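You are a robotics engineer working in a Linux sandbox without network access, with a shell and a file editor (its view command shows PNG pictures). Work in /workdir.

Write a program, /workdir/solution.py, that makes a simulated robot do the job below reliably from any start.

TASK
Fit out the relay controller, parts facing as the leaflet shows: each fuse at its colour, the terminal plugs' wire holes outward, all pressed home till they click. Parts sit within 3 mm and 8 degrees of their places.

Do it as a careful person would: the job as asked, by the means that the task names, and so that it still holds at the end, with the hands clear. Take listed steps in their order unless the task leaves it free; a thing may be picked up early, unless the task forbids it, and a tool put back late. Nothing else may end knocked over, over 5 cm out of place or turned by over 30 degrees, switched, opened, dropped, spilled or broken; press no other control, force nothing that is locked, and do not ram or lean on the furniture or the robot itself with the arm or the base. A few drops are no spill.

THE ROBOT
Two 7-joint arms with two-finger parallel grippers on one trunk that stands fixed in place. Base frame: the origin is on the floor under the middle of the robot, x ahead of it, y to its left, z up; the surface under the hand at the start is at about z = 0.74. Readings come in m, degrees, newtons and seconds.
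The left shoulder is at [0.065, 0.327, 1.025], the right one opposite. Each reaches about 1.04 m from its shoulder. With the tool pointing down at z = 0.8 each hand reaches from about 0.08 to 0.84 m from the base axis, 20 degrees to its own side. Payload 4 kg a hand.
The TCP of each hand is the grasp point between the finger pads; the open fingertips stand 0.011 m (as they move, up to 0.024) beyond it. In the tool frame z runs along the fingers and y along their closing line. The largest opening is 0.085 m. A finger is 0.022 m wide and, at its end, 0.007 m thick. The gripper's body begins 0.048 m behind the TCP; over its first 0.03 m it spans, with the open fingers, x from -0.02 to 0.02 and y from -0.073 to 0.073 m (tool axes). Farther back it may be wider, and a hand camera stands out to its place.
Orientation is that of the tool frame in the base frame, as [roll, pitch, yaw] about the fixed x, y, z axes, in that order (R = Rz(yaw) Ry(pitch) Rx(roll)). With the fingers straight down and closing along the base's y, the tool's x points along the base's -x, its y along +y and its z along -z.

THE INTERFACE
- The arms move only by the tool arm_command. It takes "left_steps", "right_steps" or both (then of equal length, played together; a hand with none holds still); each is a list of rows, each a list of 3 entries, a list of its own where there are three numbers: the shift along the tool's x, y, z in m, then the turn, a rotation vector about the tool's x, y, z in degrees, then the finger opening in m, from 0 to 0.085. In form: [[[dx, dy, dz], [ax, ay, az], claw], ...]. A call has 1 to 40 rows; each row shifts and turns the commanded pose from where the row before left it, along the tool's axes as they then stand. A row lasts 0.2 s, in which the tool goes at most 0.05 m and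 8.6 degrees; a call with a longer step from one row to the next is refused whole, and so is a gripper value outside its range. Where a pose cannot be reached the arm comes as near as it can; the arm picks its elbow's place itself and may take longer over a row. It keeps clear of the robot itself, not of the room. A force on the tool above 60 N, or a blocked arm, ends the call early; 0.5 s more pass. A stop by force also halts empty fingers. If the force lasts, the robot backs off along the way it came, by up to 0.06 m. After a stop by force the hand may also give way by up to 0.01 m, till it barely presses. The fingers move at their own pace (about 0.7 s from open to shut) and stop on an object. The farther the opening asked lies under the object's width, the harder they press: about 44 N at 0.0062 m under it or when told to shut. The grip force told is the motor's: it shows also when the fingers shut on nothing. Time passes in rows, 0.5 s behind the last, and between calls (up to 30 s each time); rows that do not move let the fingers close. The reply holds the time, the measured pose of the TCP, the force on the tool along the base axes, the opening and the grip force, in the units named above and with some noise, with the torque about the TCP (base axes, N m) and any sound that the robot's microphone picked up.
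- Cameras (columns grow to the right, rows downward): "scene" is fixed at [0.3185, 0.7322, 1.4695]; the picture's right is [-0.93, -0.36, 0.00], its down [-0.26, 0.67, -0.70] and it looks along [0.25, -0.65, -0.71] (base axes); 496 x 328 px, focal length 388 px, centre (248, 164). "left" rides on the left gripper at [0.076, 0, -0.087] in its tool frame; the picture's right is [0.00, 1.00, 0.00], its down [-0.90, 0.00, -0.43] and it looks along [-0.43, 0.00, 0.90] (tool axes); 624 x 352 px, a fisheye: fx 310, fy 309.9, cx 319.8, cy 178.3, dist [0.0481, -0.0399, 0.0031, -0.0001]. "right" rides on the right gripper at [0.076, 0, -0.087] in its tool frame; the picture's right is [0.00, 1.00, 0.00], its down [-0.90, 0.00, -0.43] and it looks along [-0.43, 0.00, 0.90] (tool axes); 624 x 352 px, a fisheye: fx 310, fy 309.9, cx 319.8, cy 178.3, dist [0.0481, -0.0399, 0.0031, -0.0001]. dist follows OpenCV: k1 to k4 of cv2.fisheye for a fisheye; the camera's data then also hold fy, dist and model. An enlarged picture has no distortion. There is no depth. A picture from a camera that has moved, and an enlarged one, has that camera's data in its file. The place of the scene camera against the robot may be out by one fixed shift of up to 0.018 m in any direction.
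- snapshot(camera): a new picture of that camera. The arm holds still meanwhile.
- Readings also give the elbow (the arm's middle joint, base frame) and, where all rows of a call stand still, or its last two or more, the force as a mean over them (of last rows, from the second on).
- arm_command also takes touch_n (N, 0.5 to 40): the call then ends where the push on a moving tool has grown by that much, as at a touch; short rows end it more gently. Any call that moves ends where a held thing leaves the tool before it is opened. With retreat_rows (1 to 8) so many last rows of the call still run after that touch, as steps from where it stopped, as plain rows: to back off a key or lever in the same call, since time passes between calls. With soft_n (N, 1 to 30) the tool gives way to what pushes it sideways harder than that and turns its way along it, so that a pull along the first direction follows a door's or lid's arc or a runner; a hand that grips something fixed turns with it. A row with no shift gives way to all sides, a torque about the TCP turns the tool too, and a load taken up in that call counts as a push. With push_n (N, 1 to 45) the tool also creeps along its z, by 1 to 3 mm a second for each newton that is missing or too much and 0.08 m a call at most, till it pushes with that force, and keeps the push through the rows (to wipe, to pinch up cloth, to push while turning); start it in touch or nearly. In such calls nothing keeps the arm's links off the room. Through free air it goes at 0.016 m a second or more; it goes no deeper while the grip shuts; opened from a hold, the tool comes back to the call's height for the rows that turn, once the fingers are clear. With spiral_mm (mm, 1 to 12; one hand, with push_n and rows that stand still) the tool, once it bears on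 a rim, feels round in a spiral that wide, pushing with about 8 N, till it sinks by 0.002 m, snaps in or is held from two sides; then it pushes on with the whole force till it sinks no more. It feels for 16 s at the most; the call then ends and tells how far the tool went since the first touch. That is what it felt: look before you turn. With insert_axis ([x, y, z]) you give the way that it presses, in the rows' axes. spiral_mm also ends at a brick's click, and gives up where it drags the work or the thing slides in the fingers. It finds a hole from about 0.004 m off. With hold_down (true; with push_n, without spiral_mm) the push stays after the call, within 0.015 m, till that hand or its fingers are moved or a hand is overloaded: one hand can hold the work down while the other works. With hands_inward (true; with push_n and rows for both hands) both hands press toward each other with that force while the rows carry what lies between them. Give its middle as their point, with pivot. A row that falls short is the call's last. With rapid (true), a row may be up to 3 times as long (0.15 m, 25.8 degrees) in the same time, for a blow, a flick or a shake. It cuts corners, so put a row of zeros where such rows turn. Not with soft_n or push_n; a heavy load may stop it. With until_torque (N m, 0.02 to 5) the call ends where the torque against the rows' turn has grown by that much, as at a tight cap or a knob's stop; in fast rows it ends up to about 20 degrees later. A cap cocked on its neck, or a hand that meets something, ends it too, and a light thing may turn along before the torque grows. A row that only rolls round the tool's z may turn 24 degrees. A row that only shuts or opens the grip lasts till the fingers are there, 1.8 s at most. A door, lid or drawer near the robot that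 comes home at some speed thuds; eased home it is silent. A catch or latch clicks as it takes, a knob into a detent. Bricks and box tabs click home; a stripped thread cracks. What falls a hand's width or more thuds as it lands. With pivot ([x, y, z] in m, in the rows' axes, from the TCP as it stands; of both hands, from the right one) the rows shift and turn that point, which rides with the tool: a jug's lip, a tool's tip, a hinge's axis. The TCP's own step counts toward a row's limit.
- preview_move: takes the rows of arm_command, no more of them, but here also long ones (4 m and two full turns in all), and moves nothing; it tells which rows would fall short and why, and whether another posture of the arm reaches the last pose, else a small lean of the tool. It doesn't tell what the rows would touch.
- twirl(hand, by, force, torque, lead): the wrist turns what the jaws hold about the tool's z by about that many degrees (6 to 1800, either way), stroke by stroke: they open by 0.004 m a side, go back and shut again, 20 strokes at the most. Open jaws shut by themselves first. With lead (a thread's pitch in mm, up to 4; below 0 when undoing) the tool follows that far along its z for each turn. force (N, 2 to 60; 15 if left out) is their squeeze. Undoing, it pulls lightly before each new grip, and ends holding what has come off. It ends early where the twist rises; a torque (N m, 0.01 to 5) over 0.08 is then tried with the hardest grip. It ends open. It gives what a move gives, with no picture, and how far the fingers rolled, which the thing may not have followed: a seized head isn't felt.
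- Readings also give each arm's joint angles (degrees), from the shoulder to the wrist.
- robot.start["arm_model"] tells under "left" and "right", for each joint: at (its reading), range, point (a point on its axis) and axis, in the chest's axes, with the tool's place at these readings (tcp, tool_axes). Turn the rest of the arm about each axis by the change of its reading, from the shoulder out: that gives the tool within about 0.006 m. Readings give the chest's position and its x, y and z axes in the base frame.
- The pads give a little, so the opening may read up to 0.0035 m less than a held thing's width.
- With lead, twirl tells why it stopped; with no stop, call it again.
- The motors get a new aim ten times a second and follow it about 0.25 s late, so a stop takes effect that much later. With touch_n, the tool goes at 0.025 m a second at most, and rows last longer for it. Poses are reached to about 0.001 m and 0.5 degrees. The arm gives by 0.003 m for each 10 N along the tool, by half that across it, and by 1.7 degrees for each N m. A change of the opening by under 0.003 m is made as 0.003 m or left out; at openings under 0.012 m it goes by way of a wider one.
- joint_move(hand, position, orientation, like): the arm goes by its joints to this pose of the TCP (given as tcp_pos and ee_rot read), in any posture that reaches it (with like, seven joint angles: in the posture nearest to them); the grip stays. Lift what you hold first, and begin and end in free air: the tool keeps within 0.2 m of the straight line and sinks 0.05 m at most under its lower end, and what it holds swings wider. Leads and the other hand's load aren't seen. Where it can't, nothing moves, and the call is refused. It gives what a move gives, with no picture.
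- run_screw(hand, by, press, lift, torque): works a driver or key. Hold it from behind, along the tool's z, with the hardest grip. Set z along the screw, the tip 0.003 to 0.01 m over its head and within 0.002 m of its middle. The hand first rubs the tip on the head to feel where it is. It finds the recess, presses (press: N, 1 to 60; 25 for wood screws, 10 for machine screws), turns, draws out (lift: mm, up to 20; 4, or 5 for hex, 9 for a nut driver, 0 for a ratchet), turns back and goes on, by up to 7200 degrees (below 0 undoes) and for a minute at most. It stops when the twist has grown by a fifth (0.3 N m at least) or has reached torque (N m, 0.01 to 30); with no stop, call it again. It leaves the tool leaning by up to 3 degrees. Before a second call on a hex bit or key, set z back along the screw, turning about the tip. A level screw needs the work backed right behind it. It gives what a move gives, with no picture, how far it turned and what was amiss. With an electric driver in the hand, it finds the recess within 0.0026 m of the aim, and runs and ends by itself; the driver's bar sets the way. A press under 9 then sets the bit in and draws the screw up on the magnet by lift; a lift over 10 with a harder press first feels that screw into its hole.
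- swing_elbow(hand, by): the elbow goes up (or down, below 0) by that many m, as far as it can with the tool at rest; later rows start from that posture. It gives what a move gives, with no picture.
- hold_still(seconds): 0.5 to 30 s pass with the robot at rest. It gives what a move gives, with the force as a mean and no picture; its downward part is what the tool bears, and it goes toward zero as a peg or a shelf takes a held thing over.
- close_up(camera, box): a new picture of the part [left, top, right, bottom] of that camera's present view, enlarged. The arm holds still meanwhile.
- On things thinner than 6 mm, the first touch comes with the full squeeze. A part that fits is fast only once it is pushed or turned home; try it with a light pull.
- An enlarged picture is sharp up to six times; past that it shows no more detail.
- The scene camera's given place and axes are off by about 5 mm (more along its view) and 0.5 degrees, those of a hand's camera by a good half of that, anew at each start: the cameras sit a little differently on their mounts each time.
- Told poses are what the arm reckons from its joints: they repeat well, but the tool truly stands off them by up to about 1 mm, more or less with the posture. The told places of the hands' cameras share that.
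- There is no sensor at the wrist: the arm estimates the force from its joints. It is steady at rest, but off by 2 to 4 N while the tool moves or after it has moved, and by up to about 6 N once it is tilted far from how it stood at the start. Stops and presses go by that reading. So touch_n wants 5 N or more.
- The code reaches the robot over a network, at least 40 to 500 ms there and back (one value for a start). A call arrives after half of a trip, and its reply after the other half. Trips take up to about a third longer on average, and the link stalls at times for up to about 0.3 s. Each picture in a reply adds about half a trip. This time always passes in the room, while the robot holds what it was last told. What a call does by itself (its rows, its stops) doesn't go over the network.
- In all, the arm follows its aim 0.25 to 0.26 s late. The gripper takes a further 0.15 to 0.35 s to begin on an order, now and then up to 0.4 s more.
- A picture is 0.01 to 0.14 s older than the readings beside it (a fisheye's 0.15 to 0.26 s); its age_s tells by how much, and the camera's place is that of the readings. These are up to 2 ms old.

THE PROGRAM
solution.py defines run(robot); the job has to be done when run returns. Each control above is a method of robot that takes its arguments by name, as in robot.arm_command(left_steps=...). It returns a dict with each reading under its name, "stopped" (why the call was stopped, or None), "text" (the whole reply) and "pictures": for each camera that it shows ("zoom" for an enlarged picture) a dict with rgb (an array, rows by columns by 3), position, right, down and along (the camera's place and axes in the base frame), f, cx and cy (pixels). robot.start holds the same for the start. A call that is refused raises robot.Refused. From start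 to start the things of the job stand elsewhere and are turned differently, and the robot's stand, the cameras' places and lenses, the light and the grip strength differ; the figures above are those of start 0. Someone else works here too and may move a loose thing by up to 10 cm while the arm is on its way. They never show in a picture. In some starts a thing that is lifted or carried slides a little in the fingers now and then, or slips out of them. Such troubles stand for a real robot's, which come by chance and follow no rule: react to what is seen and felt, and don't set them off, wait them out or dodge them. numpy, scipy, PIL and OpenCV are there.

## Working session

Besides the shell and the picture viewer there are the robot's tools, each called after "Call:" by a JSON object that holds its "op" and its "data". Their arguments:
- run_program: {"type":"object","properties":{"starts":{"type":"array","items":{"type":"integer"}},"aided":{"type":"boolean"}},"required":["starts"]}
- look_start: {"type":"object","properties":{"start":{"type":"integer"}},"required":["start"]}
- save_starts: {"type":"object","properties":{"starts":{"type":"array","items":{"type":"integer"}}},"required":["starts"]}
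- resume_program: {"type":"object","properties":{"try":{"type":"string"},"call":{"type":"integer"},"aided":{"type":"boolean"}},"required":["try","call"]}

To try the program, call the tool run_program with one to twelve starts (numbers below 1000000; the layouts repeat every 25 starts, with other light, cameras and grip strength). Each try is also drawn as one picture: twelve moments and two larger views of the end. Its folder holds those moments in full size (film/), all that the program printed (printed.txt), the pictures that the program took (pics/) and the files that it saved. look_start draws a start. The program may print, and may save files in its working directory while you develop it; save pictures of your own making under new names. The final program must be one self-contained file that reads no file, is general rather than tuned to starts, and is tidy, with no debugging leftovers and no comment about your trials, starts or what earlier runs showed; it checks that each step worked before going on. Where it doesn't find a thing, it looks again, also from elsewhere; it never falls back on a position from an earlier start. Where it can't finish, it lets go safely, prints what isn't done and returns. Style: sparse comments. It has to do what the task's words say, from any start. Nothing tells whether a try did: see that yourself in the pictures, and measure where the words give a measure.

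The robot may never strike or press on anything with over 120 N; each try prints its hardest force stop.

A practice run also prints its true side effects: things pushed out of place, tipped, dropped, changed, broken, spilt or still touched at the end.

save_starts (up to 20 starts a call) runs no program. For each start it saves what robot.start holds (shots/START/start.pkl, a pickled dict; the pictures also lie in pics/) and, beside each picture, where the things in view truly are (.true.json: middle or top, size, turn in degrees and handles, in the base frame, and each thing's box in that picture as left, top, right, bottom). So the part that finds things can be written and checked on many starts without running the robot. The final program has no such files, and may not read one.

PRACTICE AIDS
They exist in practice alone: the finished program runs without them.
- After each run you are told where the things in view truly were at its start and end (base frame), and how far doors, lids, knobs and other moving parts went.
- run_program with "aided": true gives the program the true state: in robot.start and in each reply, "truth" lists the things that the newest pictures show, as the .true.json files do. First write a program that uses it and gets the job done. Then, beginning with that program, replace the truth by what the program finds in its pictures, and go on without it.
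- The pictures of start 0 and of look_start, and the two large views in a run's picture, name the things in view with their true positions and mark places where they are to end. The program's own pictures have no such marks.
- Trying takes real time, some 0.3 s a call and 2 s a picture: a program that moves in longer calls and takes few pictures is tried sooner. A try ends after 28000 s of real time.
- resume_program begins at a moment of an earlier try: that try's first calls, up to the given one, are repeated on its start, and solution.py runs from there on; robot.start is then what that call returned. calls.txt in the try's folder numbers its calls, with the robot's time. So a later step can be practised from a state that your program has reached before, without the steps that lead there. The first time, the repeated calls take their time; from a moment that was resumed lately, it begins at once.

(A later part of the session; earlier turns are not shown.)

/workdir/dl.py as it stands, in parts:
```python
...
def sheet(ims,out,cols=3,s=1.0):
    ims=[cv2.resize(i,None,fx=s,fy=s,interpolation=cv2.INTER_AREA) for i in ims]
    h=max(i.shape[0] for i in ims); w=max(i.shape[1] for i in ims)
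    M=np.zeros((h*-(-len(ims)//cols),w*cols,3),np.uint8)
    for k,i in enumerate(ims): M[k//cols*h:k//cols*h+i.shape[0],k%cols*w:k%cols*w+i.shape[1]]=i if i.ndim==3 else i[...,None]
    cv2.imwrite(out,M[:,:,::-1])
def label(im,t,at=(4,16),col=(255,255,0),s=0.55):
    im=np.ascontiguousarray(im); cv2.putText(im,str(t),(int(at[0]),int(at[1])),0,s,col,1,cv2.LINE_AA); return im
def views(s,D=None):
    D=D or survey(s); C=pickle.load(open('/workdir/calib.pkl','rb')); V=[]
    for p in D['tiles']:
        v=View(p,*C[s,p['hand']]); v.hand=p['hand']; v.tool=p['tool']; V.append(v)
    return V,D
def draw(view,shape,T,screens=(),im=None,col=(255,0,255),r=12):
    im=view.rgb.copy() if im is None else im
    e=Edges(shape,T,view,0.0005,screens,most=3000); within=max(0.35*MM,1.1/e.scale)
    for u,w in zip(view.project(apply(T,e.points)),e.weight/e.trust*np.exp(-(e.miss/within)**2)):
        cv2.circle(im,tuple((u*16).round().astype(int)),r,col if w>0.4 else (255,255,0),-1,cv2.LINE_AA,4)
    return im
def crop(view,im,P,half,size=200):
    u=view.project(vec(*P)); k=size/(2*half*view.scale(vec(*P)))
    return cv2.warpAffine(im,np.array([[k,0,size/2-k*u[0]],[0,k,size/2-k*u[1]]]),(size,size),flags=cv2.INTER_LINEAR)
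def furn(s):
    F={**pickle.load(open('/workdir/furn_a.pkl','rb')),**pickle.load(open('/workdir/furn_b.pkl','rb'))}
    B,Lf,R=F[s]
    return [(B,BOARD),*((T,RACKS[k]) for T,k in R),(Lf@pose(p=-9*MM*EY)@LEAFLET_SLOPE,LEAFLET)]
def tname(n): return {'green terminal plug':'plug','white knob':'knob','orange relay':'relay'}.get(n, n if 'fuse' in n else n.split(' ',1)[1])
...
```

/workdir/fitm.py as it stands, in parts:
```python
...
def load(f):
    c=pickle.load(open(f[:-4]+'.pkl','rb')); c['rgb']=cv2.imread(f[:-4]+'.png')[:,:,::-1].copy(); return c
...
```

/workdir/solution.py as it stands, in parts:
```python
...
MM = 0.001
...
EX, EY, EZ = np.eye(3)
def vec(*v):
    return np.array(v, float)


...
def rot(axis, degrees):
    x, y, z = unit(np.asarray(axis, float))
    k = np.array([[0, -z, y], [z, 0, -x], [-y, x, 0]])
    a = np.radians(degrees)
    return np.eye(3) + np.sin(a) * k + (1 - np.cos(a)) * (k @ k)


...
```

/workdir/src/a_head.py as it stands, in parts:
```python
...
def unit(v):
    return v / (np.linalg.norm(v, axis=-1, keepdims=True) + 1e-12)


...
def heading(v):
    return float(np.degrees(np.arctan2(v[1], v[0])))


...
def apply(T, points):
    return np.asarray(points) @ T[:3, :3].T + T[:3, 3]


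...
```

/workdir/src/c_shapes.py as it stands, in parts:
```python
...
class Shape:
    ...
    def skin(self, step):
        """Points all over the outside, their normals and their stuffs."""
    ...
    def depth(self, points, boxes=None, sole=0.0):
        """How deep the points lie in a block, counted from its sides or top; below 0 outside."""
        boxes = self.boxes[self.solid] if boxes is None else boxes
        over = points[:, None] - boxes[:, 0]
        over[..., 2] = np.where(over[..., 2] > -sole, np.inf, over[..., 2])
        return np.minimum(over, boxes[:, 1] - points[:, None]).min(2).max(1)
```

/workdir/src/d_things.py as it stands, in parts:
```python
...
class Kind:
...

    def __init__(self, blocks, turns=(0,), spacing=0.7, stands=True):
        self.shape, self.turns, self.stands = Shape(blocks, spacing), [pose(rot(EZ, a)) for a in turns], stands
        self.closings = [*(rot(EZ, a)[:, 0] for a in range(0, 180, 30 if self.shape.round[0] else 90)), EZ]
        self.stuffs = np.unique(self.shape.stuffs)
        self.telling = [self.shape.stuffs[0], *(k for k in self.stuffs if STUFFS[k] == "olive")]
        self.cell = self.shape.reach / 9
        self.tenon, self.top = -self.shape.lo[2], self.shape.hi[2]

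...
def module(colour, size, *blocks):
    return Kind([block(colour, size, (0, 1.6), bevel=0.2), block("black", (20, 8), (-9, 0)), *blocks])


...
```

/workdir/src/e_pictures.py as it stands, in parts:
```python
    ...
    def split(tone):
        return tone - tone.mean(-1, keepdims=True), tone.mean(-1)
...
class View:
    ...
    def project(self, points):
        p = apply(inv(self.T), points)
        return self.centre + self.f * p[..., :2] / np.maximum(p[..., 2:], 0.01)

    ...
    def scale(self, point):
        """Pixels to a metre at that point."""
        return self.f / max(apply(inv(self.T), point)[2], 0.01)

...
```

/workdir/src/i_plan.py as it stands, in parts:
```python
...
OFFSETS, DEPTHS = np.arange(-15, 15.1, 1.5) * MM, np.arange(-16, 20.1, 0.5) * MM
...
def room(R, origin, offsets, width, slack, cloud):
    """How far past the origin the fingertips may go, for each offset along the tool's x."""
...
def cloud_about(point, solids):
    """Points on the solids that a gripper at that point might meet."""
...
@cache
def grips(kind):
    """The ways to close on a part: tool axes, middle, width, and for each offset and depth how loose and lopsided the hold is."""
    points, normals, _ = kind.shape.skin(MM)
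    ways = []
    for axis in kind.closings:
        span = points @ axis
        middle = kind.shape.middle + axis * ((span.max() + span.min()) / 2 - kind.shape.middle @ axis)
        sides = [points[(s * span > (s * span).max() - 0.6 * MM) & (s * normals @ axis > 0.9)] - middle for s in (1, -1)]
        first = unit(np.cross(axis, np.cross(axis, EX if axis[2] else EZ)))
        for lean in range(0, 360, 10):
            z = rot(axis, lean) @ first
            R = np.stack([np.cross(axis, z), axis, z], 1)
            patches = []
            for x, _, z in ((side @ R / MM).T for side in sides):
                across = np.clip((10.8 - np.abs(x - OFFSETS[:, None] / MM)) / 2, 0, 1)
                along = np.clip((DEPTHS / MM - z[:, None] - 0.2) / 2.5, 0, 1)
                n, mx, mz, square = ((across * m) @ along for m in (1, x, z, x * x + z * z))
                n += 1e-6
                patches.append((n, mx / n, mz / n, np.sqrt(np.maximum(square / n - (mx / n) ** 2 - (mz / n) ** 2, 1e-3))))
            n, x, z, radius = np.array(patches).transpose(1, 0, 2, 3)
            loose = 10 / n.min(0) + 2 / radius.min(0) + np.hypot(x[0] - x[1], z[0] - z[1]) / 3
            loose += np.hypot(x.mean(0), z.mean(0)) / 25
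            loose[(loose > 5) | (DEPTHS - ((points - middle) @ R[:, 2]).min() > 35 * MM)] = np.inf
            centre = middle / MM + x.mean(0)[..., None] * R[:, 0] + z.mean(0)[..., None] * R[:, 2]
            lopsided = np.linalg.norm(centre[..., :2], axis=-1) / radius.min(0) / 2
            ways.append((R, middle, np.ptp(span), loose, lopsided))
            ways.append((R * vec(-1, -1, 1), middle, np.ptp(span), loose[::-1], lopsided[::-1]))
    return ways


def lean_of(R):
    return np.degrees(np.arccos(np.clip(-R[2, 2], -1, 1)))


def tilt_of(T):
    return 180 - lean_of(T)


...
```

```bash
cd /workdir && cat > t13.py <<'EOF'
from dl import *
F={**pickle.load(open('found_a.pkl','rb')),**pickle.load(open('found_b.pkl','rb'))}
ims=[]
for s,name in ((27,'yellow fuse'),(36,'red fuse'),(44,'radio module'),(35,'display module'),(35,'radio module'),(35,'control module')):
    V,D=views(s); T=[f[2] for f in F[s] if f[5] and f[0]==name][0]; c=apply(T,PARTS[name].shape.middle)
    v=max(V,key=lambda v:min(1,min(*v.project(c),*(v.size-v.project(c)))/90)*v.scale(c)*-unit(c-v.eye)[2])
    ims.append(label(crop(v,draw(v,PARTS[name].shape,T,r=5),c,0.06,300),f'{s} {name}'))
    print(s,name,c*1000,tilt_of(T),[t for t in D['truth'] if tname(t['name'])==name][0])
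sheet(ims,'v/a.png',6)
EOF
python3 t13.py
```

```text
27 yellow fuse [543.78 108.46 742.63] 90.00513538917423 {'name': 'yellow fuse', 'centre': [0.543, 0.109, 0.742], 'size': [0.019, 0.006, 0.019], 'yaw': 34.0, 'tilt': 87, 'foot_top_z': [0.739, 0.746], 'box': [222, 152, 230, 157]}
36 red fuse [603.17 136.35 742.58] 90.0088281432218 {'name': 'red fuse', 'centre': [0.603, 0.135, 0.742], 'size': [0.019, 0.006, 0.019], 'yaw': -37.0, 'tilt': 87, 'foot_top_z': [0.739, 0.746], 'box': [194, 143, 203, 148]}
44 radio module [640.99 -82.86 758.  ] 0.08301222223994387 {'name': 'red radio module', 'centre': [0.639, -0.082, 0.759], 'size': [0.03, 0.028, 0.029], 'yaw': -115.0, 'tilt': 0, 'foot_top_z': [0.745, 0.774], 'box': [238, 169, 253, 181]}
35 display module [ 430.15 -340.74  749.11] 0.018299532010018993 {'name': 'blue display module', 'centre': [0.431, -0.341, 0.749], 'size': [0.048, 0.03, 0.019], 'yaw': 129.0, 'tilt': 0, 'foot_top_z': [0.74, 0.759], 'box': [247, 283, 268, 298]}
35 radio module [ 635.23 -449.01  754.5 ] 0.04219034204416516 {'name': 'red radio module', 'centre': [0.635, -0.45, 0.754], 'size': [0.03, 0.028, 0.029], 'yaw': 76.0, 'tilt': 0, 'foot_top_z': [0.74, 0.769], 'box': [337, 272, 352, 285]}
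35 control module [640.93 -19.09 753.06] 0.02876610176716099 {'name': 'purple control module', 'centre': [0.641, -0.02, 0.754], 'size': [0.05, 0.028, 0.019], 'yaw': -168.0, 'tilt': 1, 'foot_top_z': [0.744, 0.764], 'box': [242, 167, 258, 181]}
```

View /workdir/v/a.png

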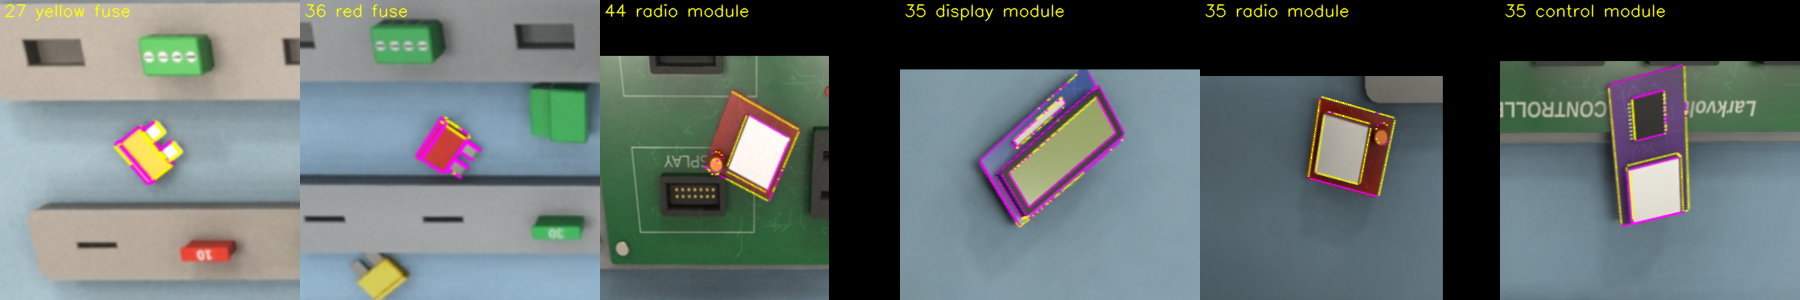

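```bash
cd /workdir && python3 - <<'EOF'
s=open('src/i_plan.py').read()
a=s.index("@cache\ndef grips"); b=s.index("def lean_of")
s=s[:a]+'''def pinch(kind, R, handle):
    """Closing on that part of the skin: middle, width, and for each offset and depth how loose and how lopsided the hold is."""
    points, normals, _ = kind.shape.skin(MM)
    x, y, z = ((points - kind.shape.middle) @ R / MM).T
    lo, hi = y[handle].min(), y[handle].max()
    across = np.clip((10.8 - np.abs(x - OFFSETS[:, None] / MM)) / 2, 0, 1)
    patches = []
    for side in (handle & (y < lo + 0.6) & (normals @ R[:, 1] < -0.3), handle & (y > hi - 0.6) & (normals @ R[:, 1] > 0.3)):
        along = np.clip((DEPTHS / MM - z[side, None] - 0.2) / 2.5, 0, 1)
        n, mx, mz, square = ((across * m)[:, side] @ along + 1e-6 for m in (1, x, z, x * x + z * z))
        patches.append((n, mx / n, mz / n, np.sqrt(np.maximum(square / n - (mx / n) ** 2 - (mz / n) ** 2, 1e-3))))
    n, px, pz, radius = np.array(patches).transpose(1, 0, 2, 3)
    loose = 10 / n.min(0) + 2 / radius.min(0) + np.hypot(px[0] - px[1], pz[0] - pz[1]) / 3 + np.hypot(px.mean(0), pz.mean(0)) / 25
    in_way = ((y < lo - 0.6) | (y > hi + 0.6)) & (np.abs(x - OFFSETS[:, None] / MM) < 12.5)
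    deepest = np.minimum(np.where(in_way, z, np.inf).min(1) - 1.5, z.min() + 35)
    loose[(loose > 6) | (DEPTHS / MM > deepest[:, None])] = np.inf
    middle = kind.shape.middle + R[:, 1] * (lo + hi) / 2 * MM
    centre = middle / MM + px.mean(0)[..., None] * R[:, 0] + pz.mean(0)[..., None] * R[:, 2]
    return middle, (hi - lo) * MM, loose, np.linalg.norm(centre[..., :2], axis=-1) / radius.min(0) / 2


@cache
def grips(kind):
    """The ways to grip a part; those across its corners only serve to lift it aside."""
    points = kind.shape.skin(MM)[0]
    handles = [np.ones(len(points), bool), *(kind.shape.depth(points, kind.shape.boxes[[i]]) > -1e-5 for i in kind.handles)]
    choices = []
    for axis in kind.closings:
        first = -EX if axis[2] else -EZ
        choices += [(axis, rot(axis, lean) @ first, handle, 1.5 * bool(k))
                    for k, handle in enumerate(handles) for lean in range(0, 360, 10) if not k or not axis[2] and lean < 10]
        choices += [(rot(axis, yaw) @ first, z, handles[0], 8) for yaw in np.arange(1, 8) * 22.5 if yaw != 90 for z in (axis, -axis)]
    ways = []
    for y, z, handle, penalty in choices:
        R = np.stack([np.cross(y, z), y, z], 1)
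        middle, width, loose, lopsided = pinch(kind, R, handle)
        loose, lopsided = (loose + penalty).astype(np.float32), (lopsided + (np.inf if penalty > 2 else 0)).astype(np.float32)
        ways += [(R, middle, width, loose, lopsided), (R * vec(-1, -1, 1), middle, width, loose[::-1], lopsided[::-1])]
    return ways


'''+s[b:]
open('src/i_plan.py','w').write(s)
s=open('src/d_things.py').read()
s=s.replace("spacing=0.7, stands=True):","spacing=0.7, stands=True, handles=()):")
s=s.replace("        self.closings =","        self.handles = handles\n        self.closings =")
s=s.replace('''(-9, 0)), *blocks])''','''(-9, 0)), *blocks], handles=(2,))''')
open('src/d_things.py','w').write(s)
EOF
export OMP_NUM_THREADS=1; (python3 t12.py a $(seq 25 36) > a.txt &  python3 t12.py b $(seq 37 48) > b.txt; wait); cat a.txt b.txt | python3 -c "
import sys,re
for l in sys.stdin:
    w=l.split(); print(*w[:3],*[x for x in w[3:] if 'FAIL' in x or len(re.findall('[_^]',x))>1 or any(int(c)>8 for c in re.findall(r'\((\d+)\)',x))])" | tr '\n' ';'; grep -E "^(27|36|44|35|39) " a.txt b.txt
```

```text
25 5s n=18;26 7s n=20;27 3s n=17 ye:FAIL;28 5s n=19 ye:r50>40(9) pl:r60>30(11);29 5s n=20;30 6s n=19;31 6s n=25;32 4s n=21 bl:l50>40(9);33 5s n=22 ye:l50>40(10);34 6s n=20 ye:l40>50(9);35 6s n=20;36 6s n=20 re:FAIL;37 8s n=20;38 5s n=20 pl:r50>40(10);39 6s n=23;40 5s n=19;41 4s n=19;42 3s n=19 gr:l39>50(13) pl:r60>30(11);43 4s n=19;44 5s n=19 ra:FAIL;45 3s n=19;46 5s n=21;47 5s n=20;48 5s n=20;a.txt:27 3s n=17 re:r0>0(1) bl:l1>1_r69>20(5) ye:FAIL gr:l0>0(1) pl:r0>0(1) pl:l70>20(4) pl:l50>40^r0>0(1) pl:r60>30(4) di:r0>0(1) co:r0>0(1) ra:r0>0(1) kn:l0>0(1) re:l60>30(4) re:r40>50(4) re:l60>30(4) re:l60>30(4)
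a.txt:35 6s n=20 re:l0>0_l70>20(5) bl:l0>0(1) ye:l60>30(6) gr:l0>0(1) pl:l70>20(4) pl:r70>20(4) pl:r60>30(5) pl:l30>60^r0>0(1) di:r0>0(1) co:l0>0(3) ra:r0>0(1) kn:l0>0(1) re:l17>10(1) re:l60>30(3) re:l10>10_r70>20(3) re:l10>10_r70>20(3)
a.txt:36 6s n=20 re:FAIL bl:l0>0(1) ye:l43>40_r70>20(5) gr:l0>0(1) pl:r0>0(1) pl:l30>60^r0>0(1) pl:l0>0_r70>20(4) pl:r30>60^l0>0(1) di:r0>0(1) co:r10>10(1) ra:r0>0(1) kn:r0>0(1) re:l0>0(1) re:l60>30(4) re:r60>30(4) re:r0>0_r70>20(3)
b.txt:39 6s n=23 re:l39>50(8) bl:l0>0(1) ye:r50>40(7) gr:l1>1_r69>20(5) pl:r0>0(1) pl:l60>30(6) pl:l30>60^r0>0(1) pl:l50>40^r0>0(1) di:r0>0(1) co:r10>10(1) ra:r20>20^l0>0(1) kn:r0>0(1) re:l10>10_r70>20(3) re:l10>10_r70>20(3) re:l0>0_r70>20(3) re:r60>30(4)
b.txt:44 5s n=19 re:r60>30(5) bl:l69>20(6) ye:l0>0_r70>20(5) gr:l59>30(5) pl:l60>30(4) pl:l20>70^r0>0(1) pl:r70>20(4) pl:l70>20(7) di:r0>0(2) co:r0>0(1) ra:FAIL kn:r0>0(1) re:l0>0(1) re:l0>0(1) re:l10>10_r70>20(3) re:l20>20_r70>20(3)
```

```bash
cd /workdir && cat > t13.py <<'EOF'
from dl import *
F={**pickle.load(open('found_a.pkl','rb')),**pickle.load(open('found_b.pkl','rb'))}
for s,name in ((27,'yellow fuse'),(44,'radio module')):
    T=[f[2] for f in F[s] if f[5] and f[0]==name][0]; k=PARTS[name]; c=apply(T,k.shape.middle)
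    sol=furn(s)+[(f[2],PARTS[f[0]].shape) for f in F[s] if f[5] and f[0]!=name]
    cl=cloud_about(c,sol)
    for R,mid,w,loose,lop in grips(k)[::2]:
        W=T[:3,:3]@R
        if lean_of(W)<1:
            r=room(W,apply(T,mid),OFFSETS,w,SLACKS[1],cl); ok=np.isfinite(loose)
            print(name,round(heading(W[:,1])),round(w*1000,1),'loose',loose.min().round(1),'min depth',DEPTHS[ok.any(0)][:1]*1000,'room',(r*1000).round()[::2])
EOF
python3 t13.py
```

```text
yellow fuse 34 19.1 loose 0.7 min depth [-2.] room [ -9.  -9.  -9.  -9. -10. -10. -10. -10. -10. -10. -10.]
yellow fuse 147 23.9 loose inf min depth [] room [ -9.  -9.  -9. -10. -10. -10. -10. -10. -10. -10. -10.]
yellow fuse 169 25.3 loose inf min depth [] room [-10. -10. -10. -10. -10. -10. -10. -10. -10. -10. -10.]
yellow fuse -168 22.8 loose inf min depth [] room [-10. -10. -10. -10. -10. -10. -10. -10. -10.  -9.  -9.]
yellow fuse -123 22.8 loose inf min depth [] room [-10. -10. -10. -10. -10. -10.  -9.  -9.  -9.  -9.  -9.]
yellow fuse -101 25.3 loose inf min depth [] room [-10. -10. -10. -10.   3.   3.   3.  -9.  -9.  -9.  -9.]
yellow fuse -78 23.9 loose inf min depth [] room [-10. -10. -10. -10.   3.   3.   3.  -9.  -9.  -9.  -9.]
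yellow fuse -56 18.9 loose 0.8 min depth [0.5] room [-10. -10. -10. -10. -10.  -4.  -9.  -9.  -9.  -9.  -9.]
radio module -115 30.0 loose 0.7 min depth [4.5] room [-6. -6. -6. -6. -6. -6. -6. -6. -6. -5. -5.]
radio module -115 18.2 loose 2.2 min depth [-3.5] room [-6. -6. -6. -6. -6. -6. -6. -5. -5. -5. -5.]
radio module -25 28.0 loose 0.7 min depth [4.5] room [-5. -5. -5. -5. -5. -5. -5. -5. -6. -6. -6.]
radio module -25 20.2 loose 2.1 min depth [-3.5] room [-5. -5. -5. -5. -5. -5. -5. -5. -6. -6. -6.]
radio module 87 38.4 loose inf min depth [] room [-6. -6. -6. -6. -6. -6. -6. -6. -6. -6. -6.]
radio module 110 41.0 loose 13.4 min depth [7.] room [-6. -6. -6. -6. -6. -6. -6. -6. -6. -5.  5.]
radio module 132 37.3 loose inf min depth [] room [-6. -6. -6. -6. -6. -6. -5. -5. -5. -5. -5.]
radio module 177 37.3 loose inf min depth [] room [-6.  5.  5.  5.  5. -5. -5. -5. -5. -5. -5.]
radio module -160 41.0 loose 13.4 min depth [7.] room [-6. -6. -6. -6. -5. -5. -5. -5. -5. -5. -5.]
radio module -138 38.4 loose inf min depth [] room [-6. -6. -6. -6. -6. -6. -6. -5.  1.  5.  5.]
```

```bash
cd /workdir && python3 - <<'EOF'
s=open('src/i_plan.py').read()
s=s.replace("def pinch(kind, R, handle):","def pinch(kind, R, handle, give):")
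s=s.replace("(y < lo + 0.6) & (normals","(y < lo + give) & (normals").replace("(y > hi - 0.6) & (normals","(y > hi - give) & (normals")
s=s.replace("pinch(kind, R, handle)\n","pinch(kind, R, handle, 3.5 if penalty > 2 else 0.6)\n")
open('src/i_plan.py','w').write(s)
s=open('src/d_things.py').read()
s=s.replace("*blocks], handles=(2,))","*blocks],\n                handles=[2 + i for i, (_, box, *_) in enumerate(blocks) if np.ptp(box[:, 2]) > 5 * MM])")
open('src/d_things.py','w').write(s)
EOF
OMP_NUM_THREADS=1 python3 t12.py a 27 36 44
```

```text
27 5s n=19 re:r0>0(1) bl:l1>1_r69>20(5) ye:r0>0_r70>20(5) gr:l0>0(1) pl:r0>0(1) pl:l70>20(4) pl:l50>40^r0>0(1) pl:r60>30(4) di:r0>0(1) co:r0>0(1) ra:r0>0(1) kn:l0>0(1) re:l60>30(4) re:r40>50(4) re:l60>30(4) re:l60>30(4)
36 6s n=22 re:r0>0_l70>20(5) bl:l0>0(1) ye:l43>40_r70>20(5) gr:l0>0(1) pl:r0>0(1) pl:l30>60^r0>0(1) pl:l0>0_r70>20(4) pl:l20>70^l0>0(1) di:r0>0(1) co:r10>10(1) ra:r0>0(1) kn:r0>0(1) re:l0>0(1) re:l60>30(4) re:r60>30(4) re:r0>0_r70>20(3)
44 5s n=19 re:r60>30(5) bl:l69>20(6) ye:l0>0_r70>20(5) gr:l59>30(5) pl:l60>30(4) pl:l20>70^r0>0(1) pl:r70>20(4) pl:l70>20(7) di:r0>0(2) co:r0>0(1) ra:FAIL kn:r0>0(1) re:l0>0(1) re:l0>0(1) re:l10>10_r70>20(3) re:l20>20_r70>20(3)
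```

```bash
cd /workdir && sed -i "s/((27,'yellow fuse'),(44,'radio module'))/((44,'radio module'),)/" t13.py && python3 t13.py; grep -n "handles" src/d_things.py
```

```text
radio module -115 30.0 loose 0.7 min depth [4.5] room [-6. -6. -6. -6. -6. -6. -6. -6. -6. -5. -5.]
radio module -115 18.2 loose 2.2 min depth [-3.5] room [-6. -6. -6. -6. -6. -6. -6. -5. -5. -5. -5.]
radio module -115 4.9 loose 3.2 min depth [-12.5] room [-5. -5. -5. -5.  5.  5. -5. -5. -5. -5. -5.]
radio module -25 28.0 loose 0.7 min depth [4.5] room [-5. -5. -5. -5. -5. -5. -5. -5. -6. -6. -6.]
radio module -25 20.2 loose 2.1 min depth [-3.5] room [-5. -5. -5. -5. -5. -5. -5. -5. -6. -6. -6.]
radio module -25 4.9 loose 3.3 min depth [-12.5] room [-5. -5. -5. -5. -5. -5. -5. -5. -5.  5. -6.]
radio module 87 38.4 loose 11.8 min depth [5.5] room [-6. -6. -6. -6. -6. -6. -6. -6. -6. -6. -6.]
radio module 110 41.0 loose 10.1 min depth [5.] room [-6. -6. -6. -6. -6. -6. -6. -6. -6. -5.  5.]
radio module 132 37.3 loose 12.5 min depth [5.5] room [-6. -6. -6. -6. -6. -6. -5. -5. -5. -5. -5.]
radio module 177 37.3 loose 12.5 min depth [5.5] room [-6.  5.  5.  5.  5. -5. -5. -5. -5. -5. -5.]
radio module -160 41.0 loose 10.1 min depth [5.] room [-6. -6. -6. -6. -5. -5. -5. -5. -5. -5. -5.]
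radio module -138 38.4 loose 11.7 min depth [5.] room [-6. -6. -6. -6. -6. -6. -6. -5.  1.  5.  5.]
8:    def __init__(self, blocks, turns=(0,), spacing=0.7, stands=True, handles=()):
10:        self.handles = handles
72:                handles=[2 + i for i, (_, box, *_) in enumerate(blocks) if np.ptp(box[:, 2]) > 5 * MM])
```

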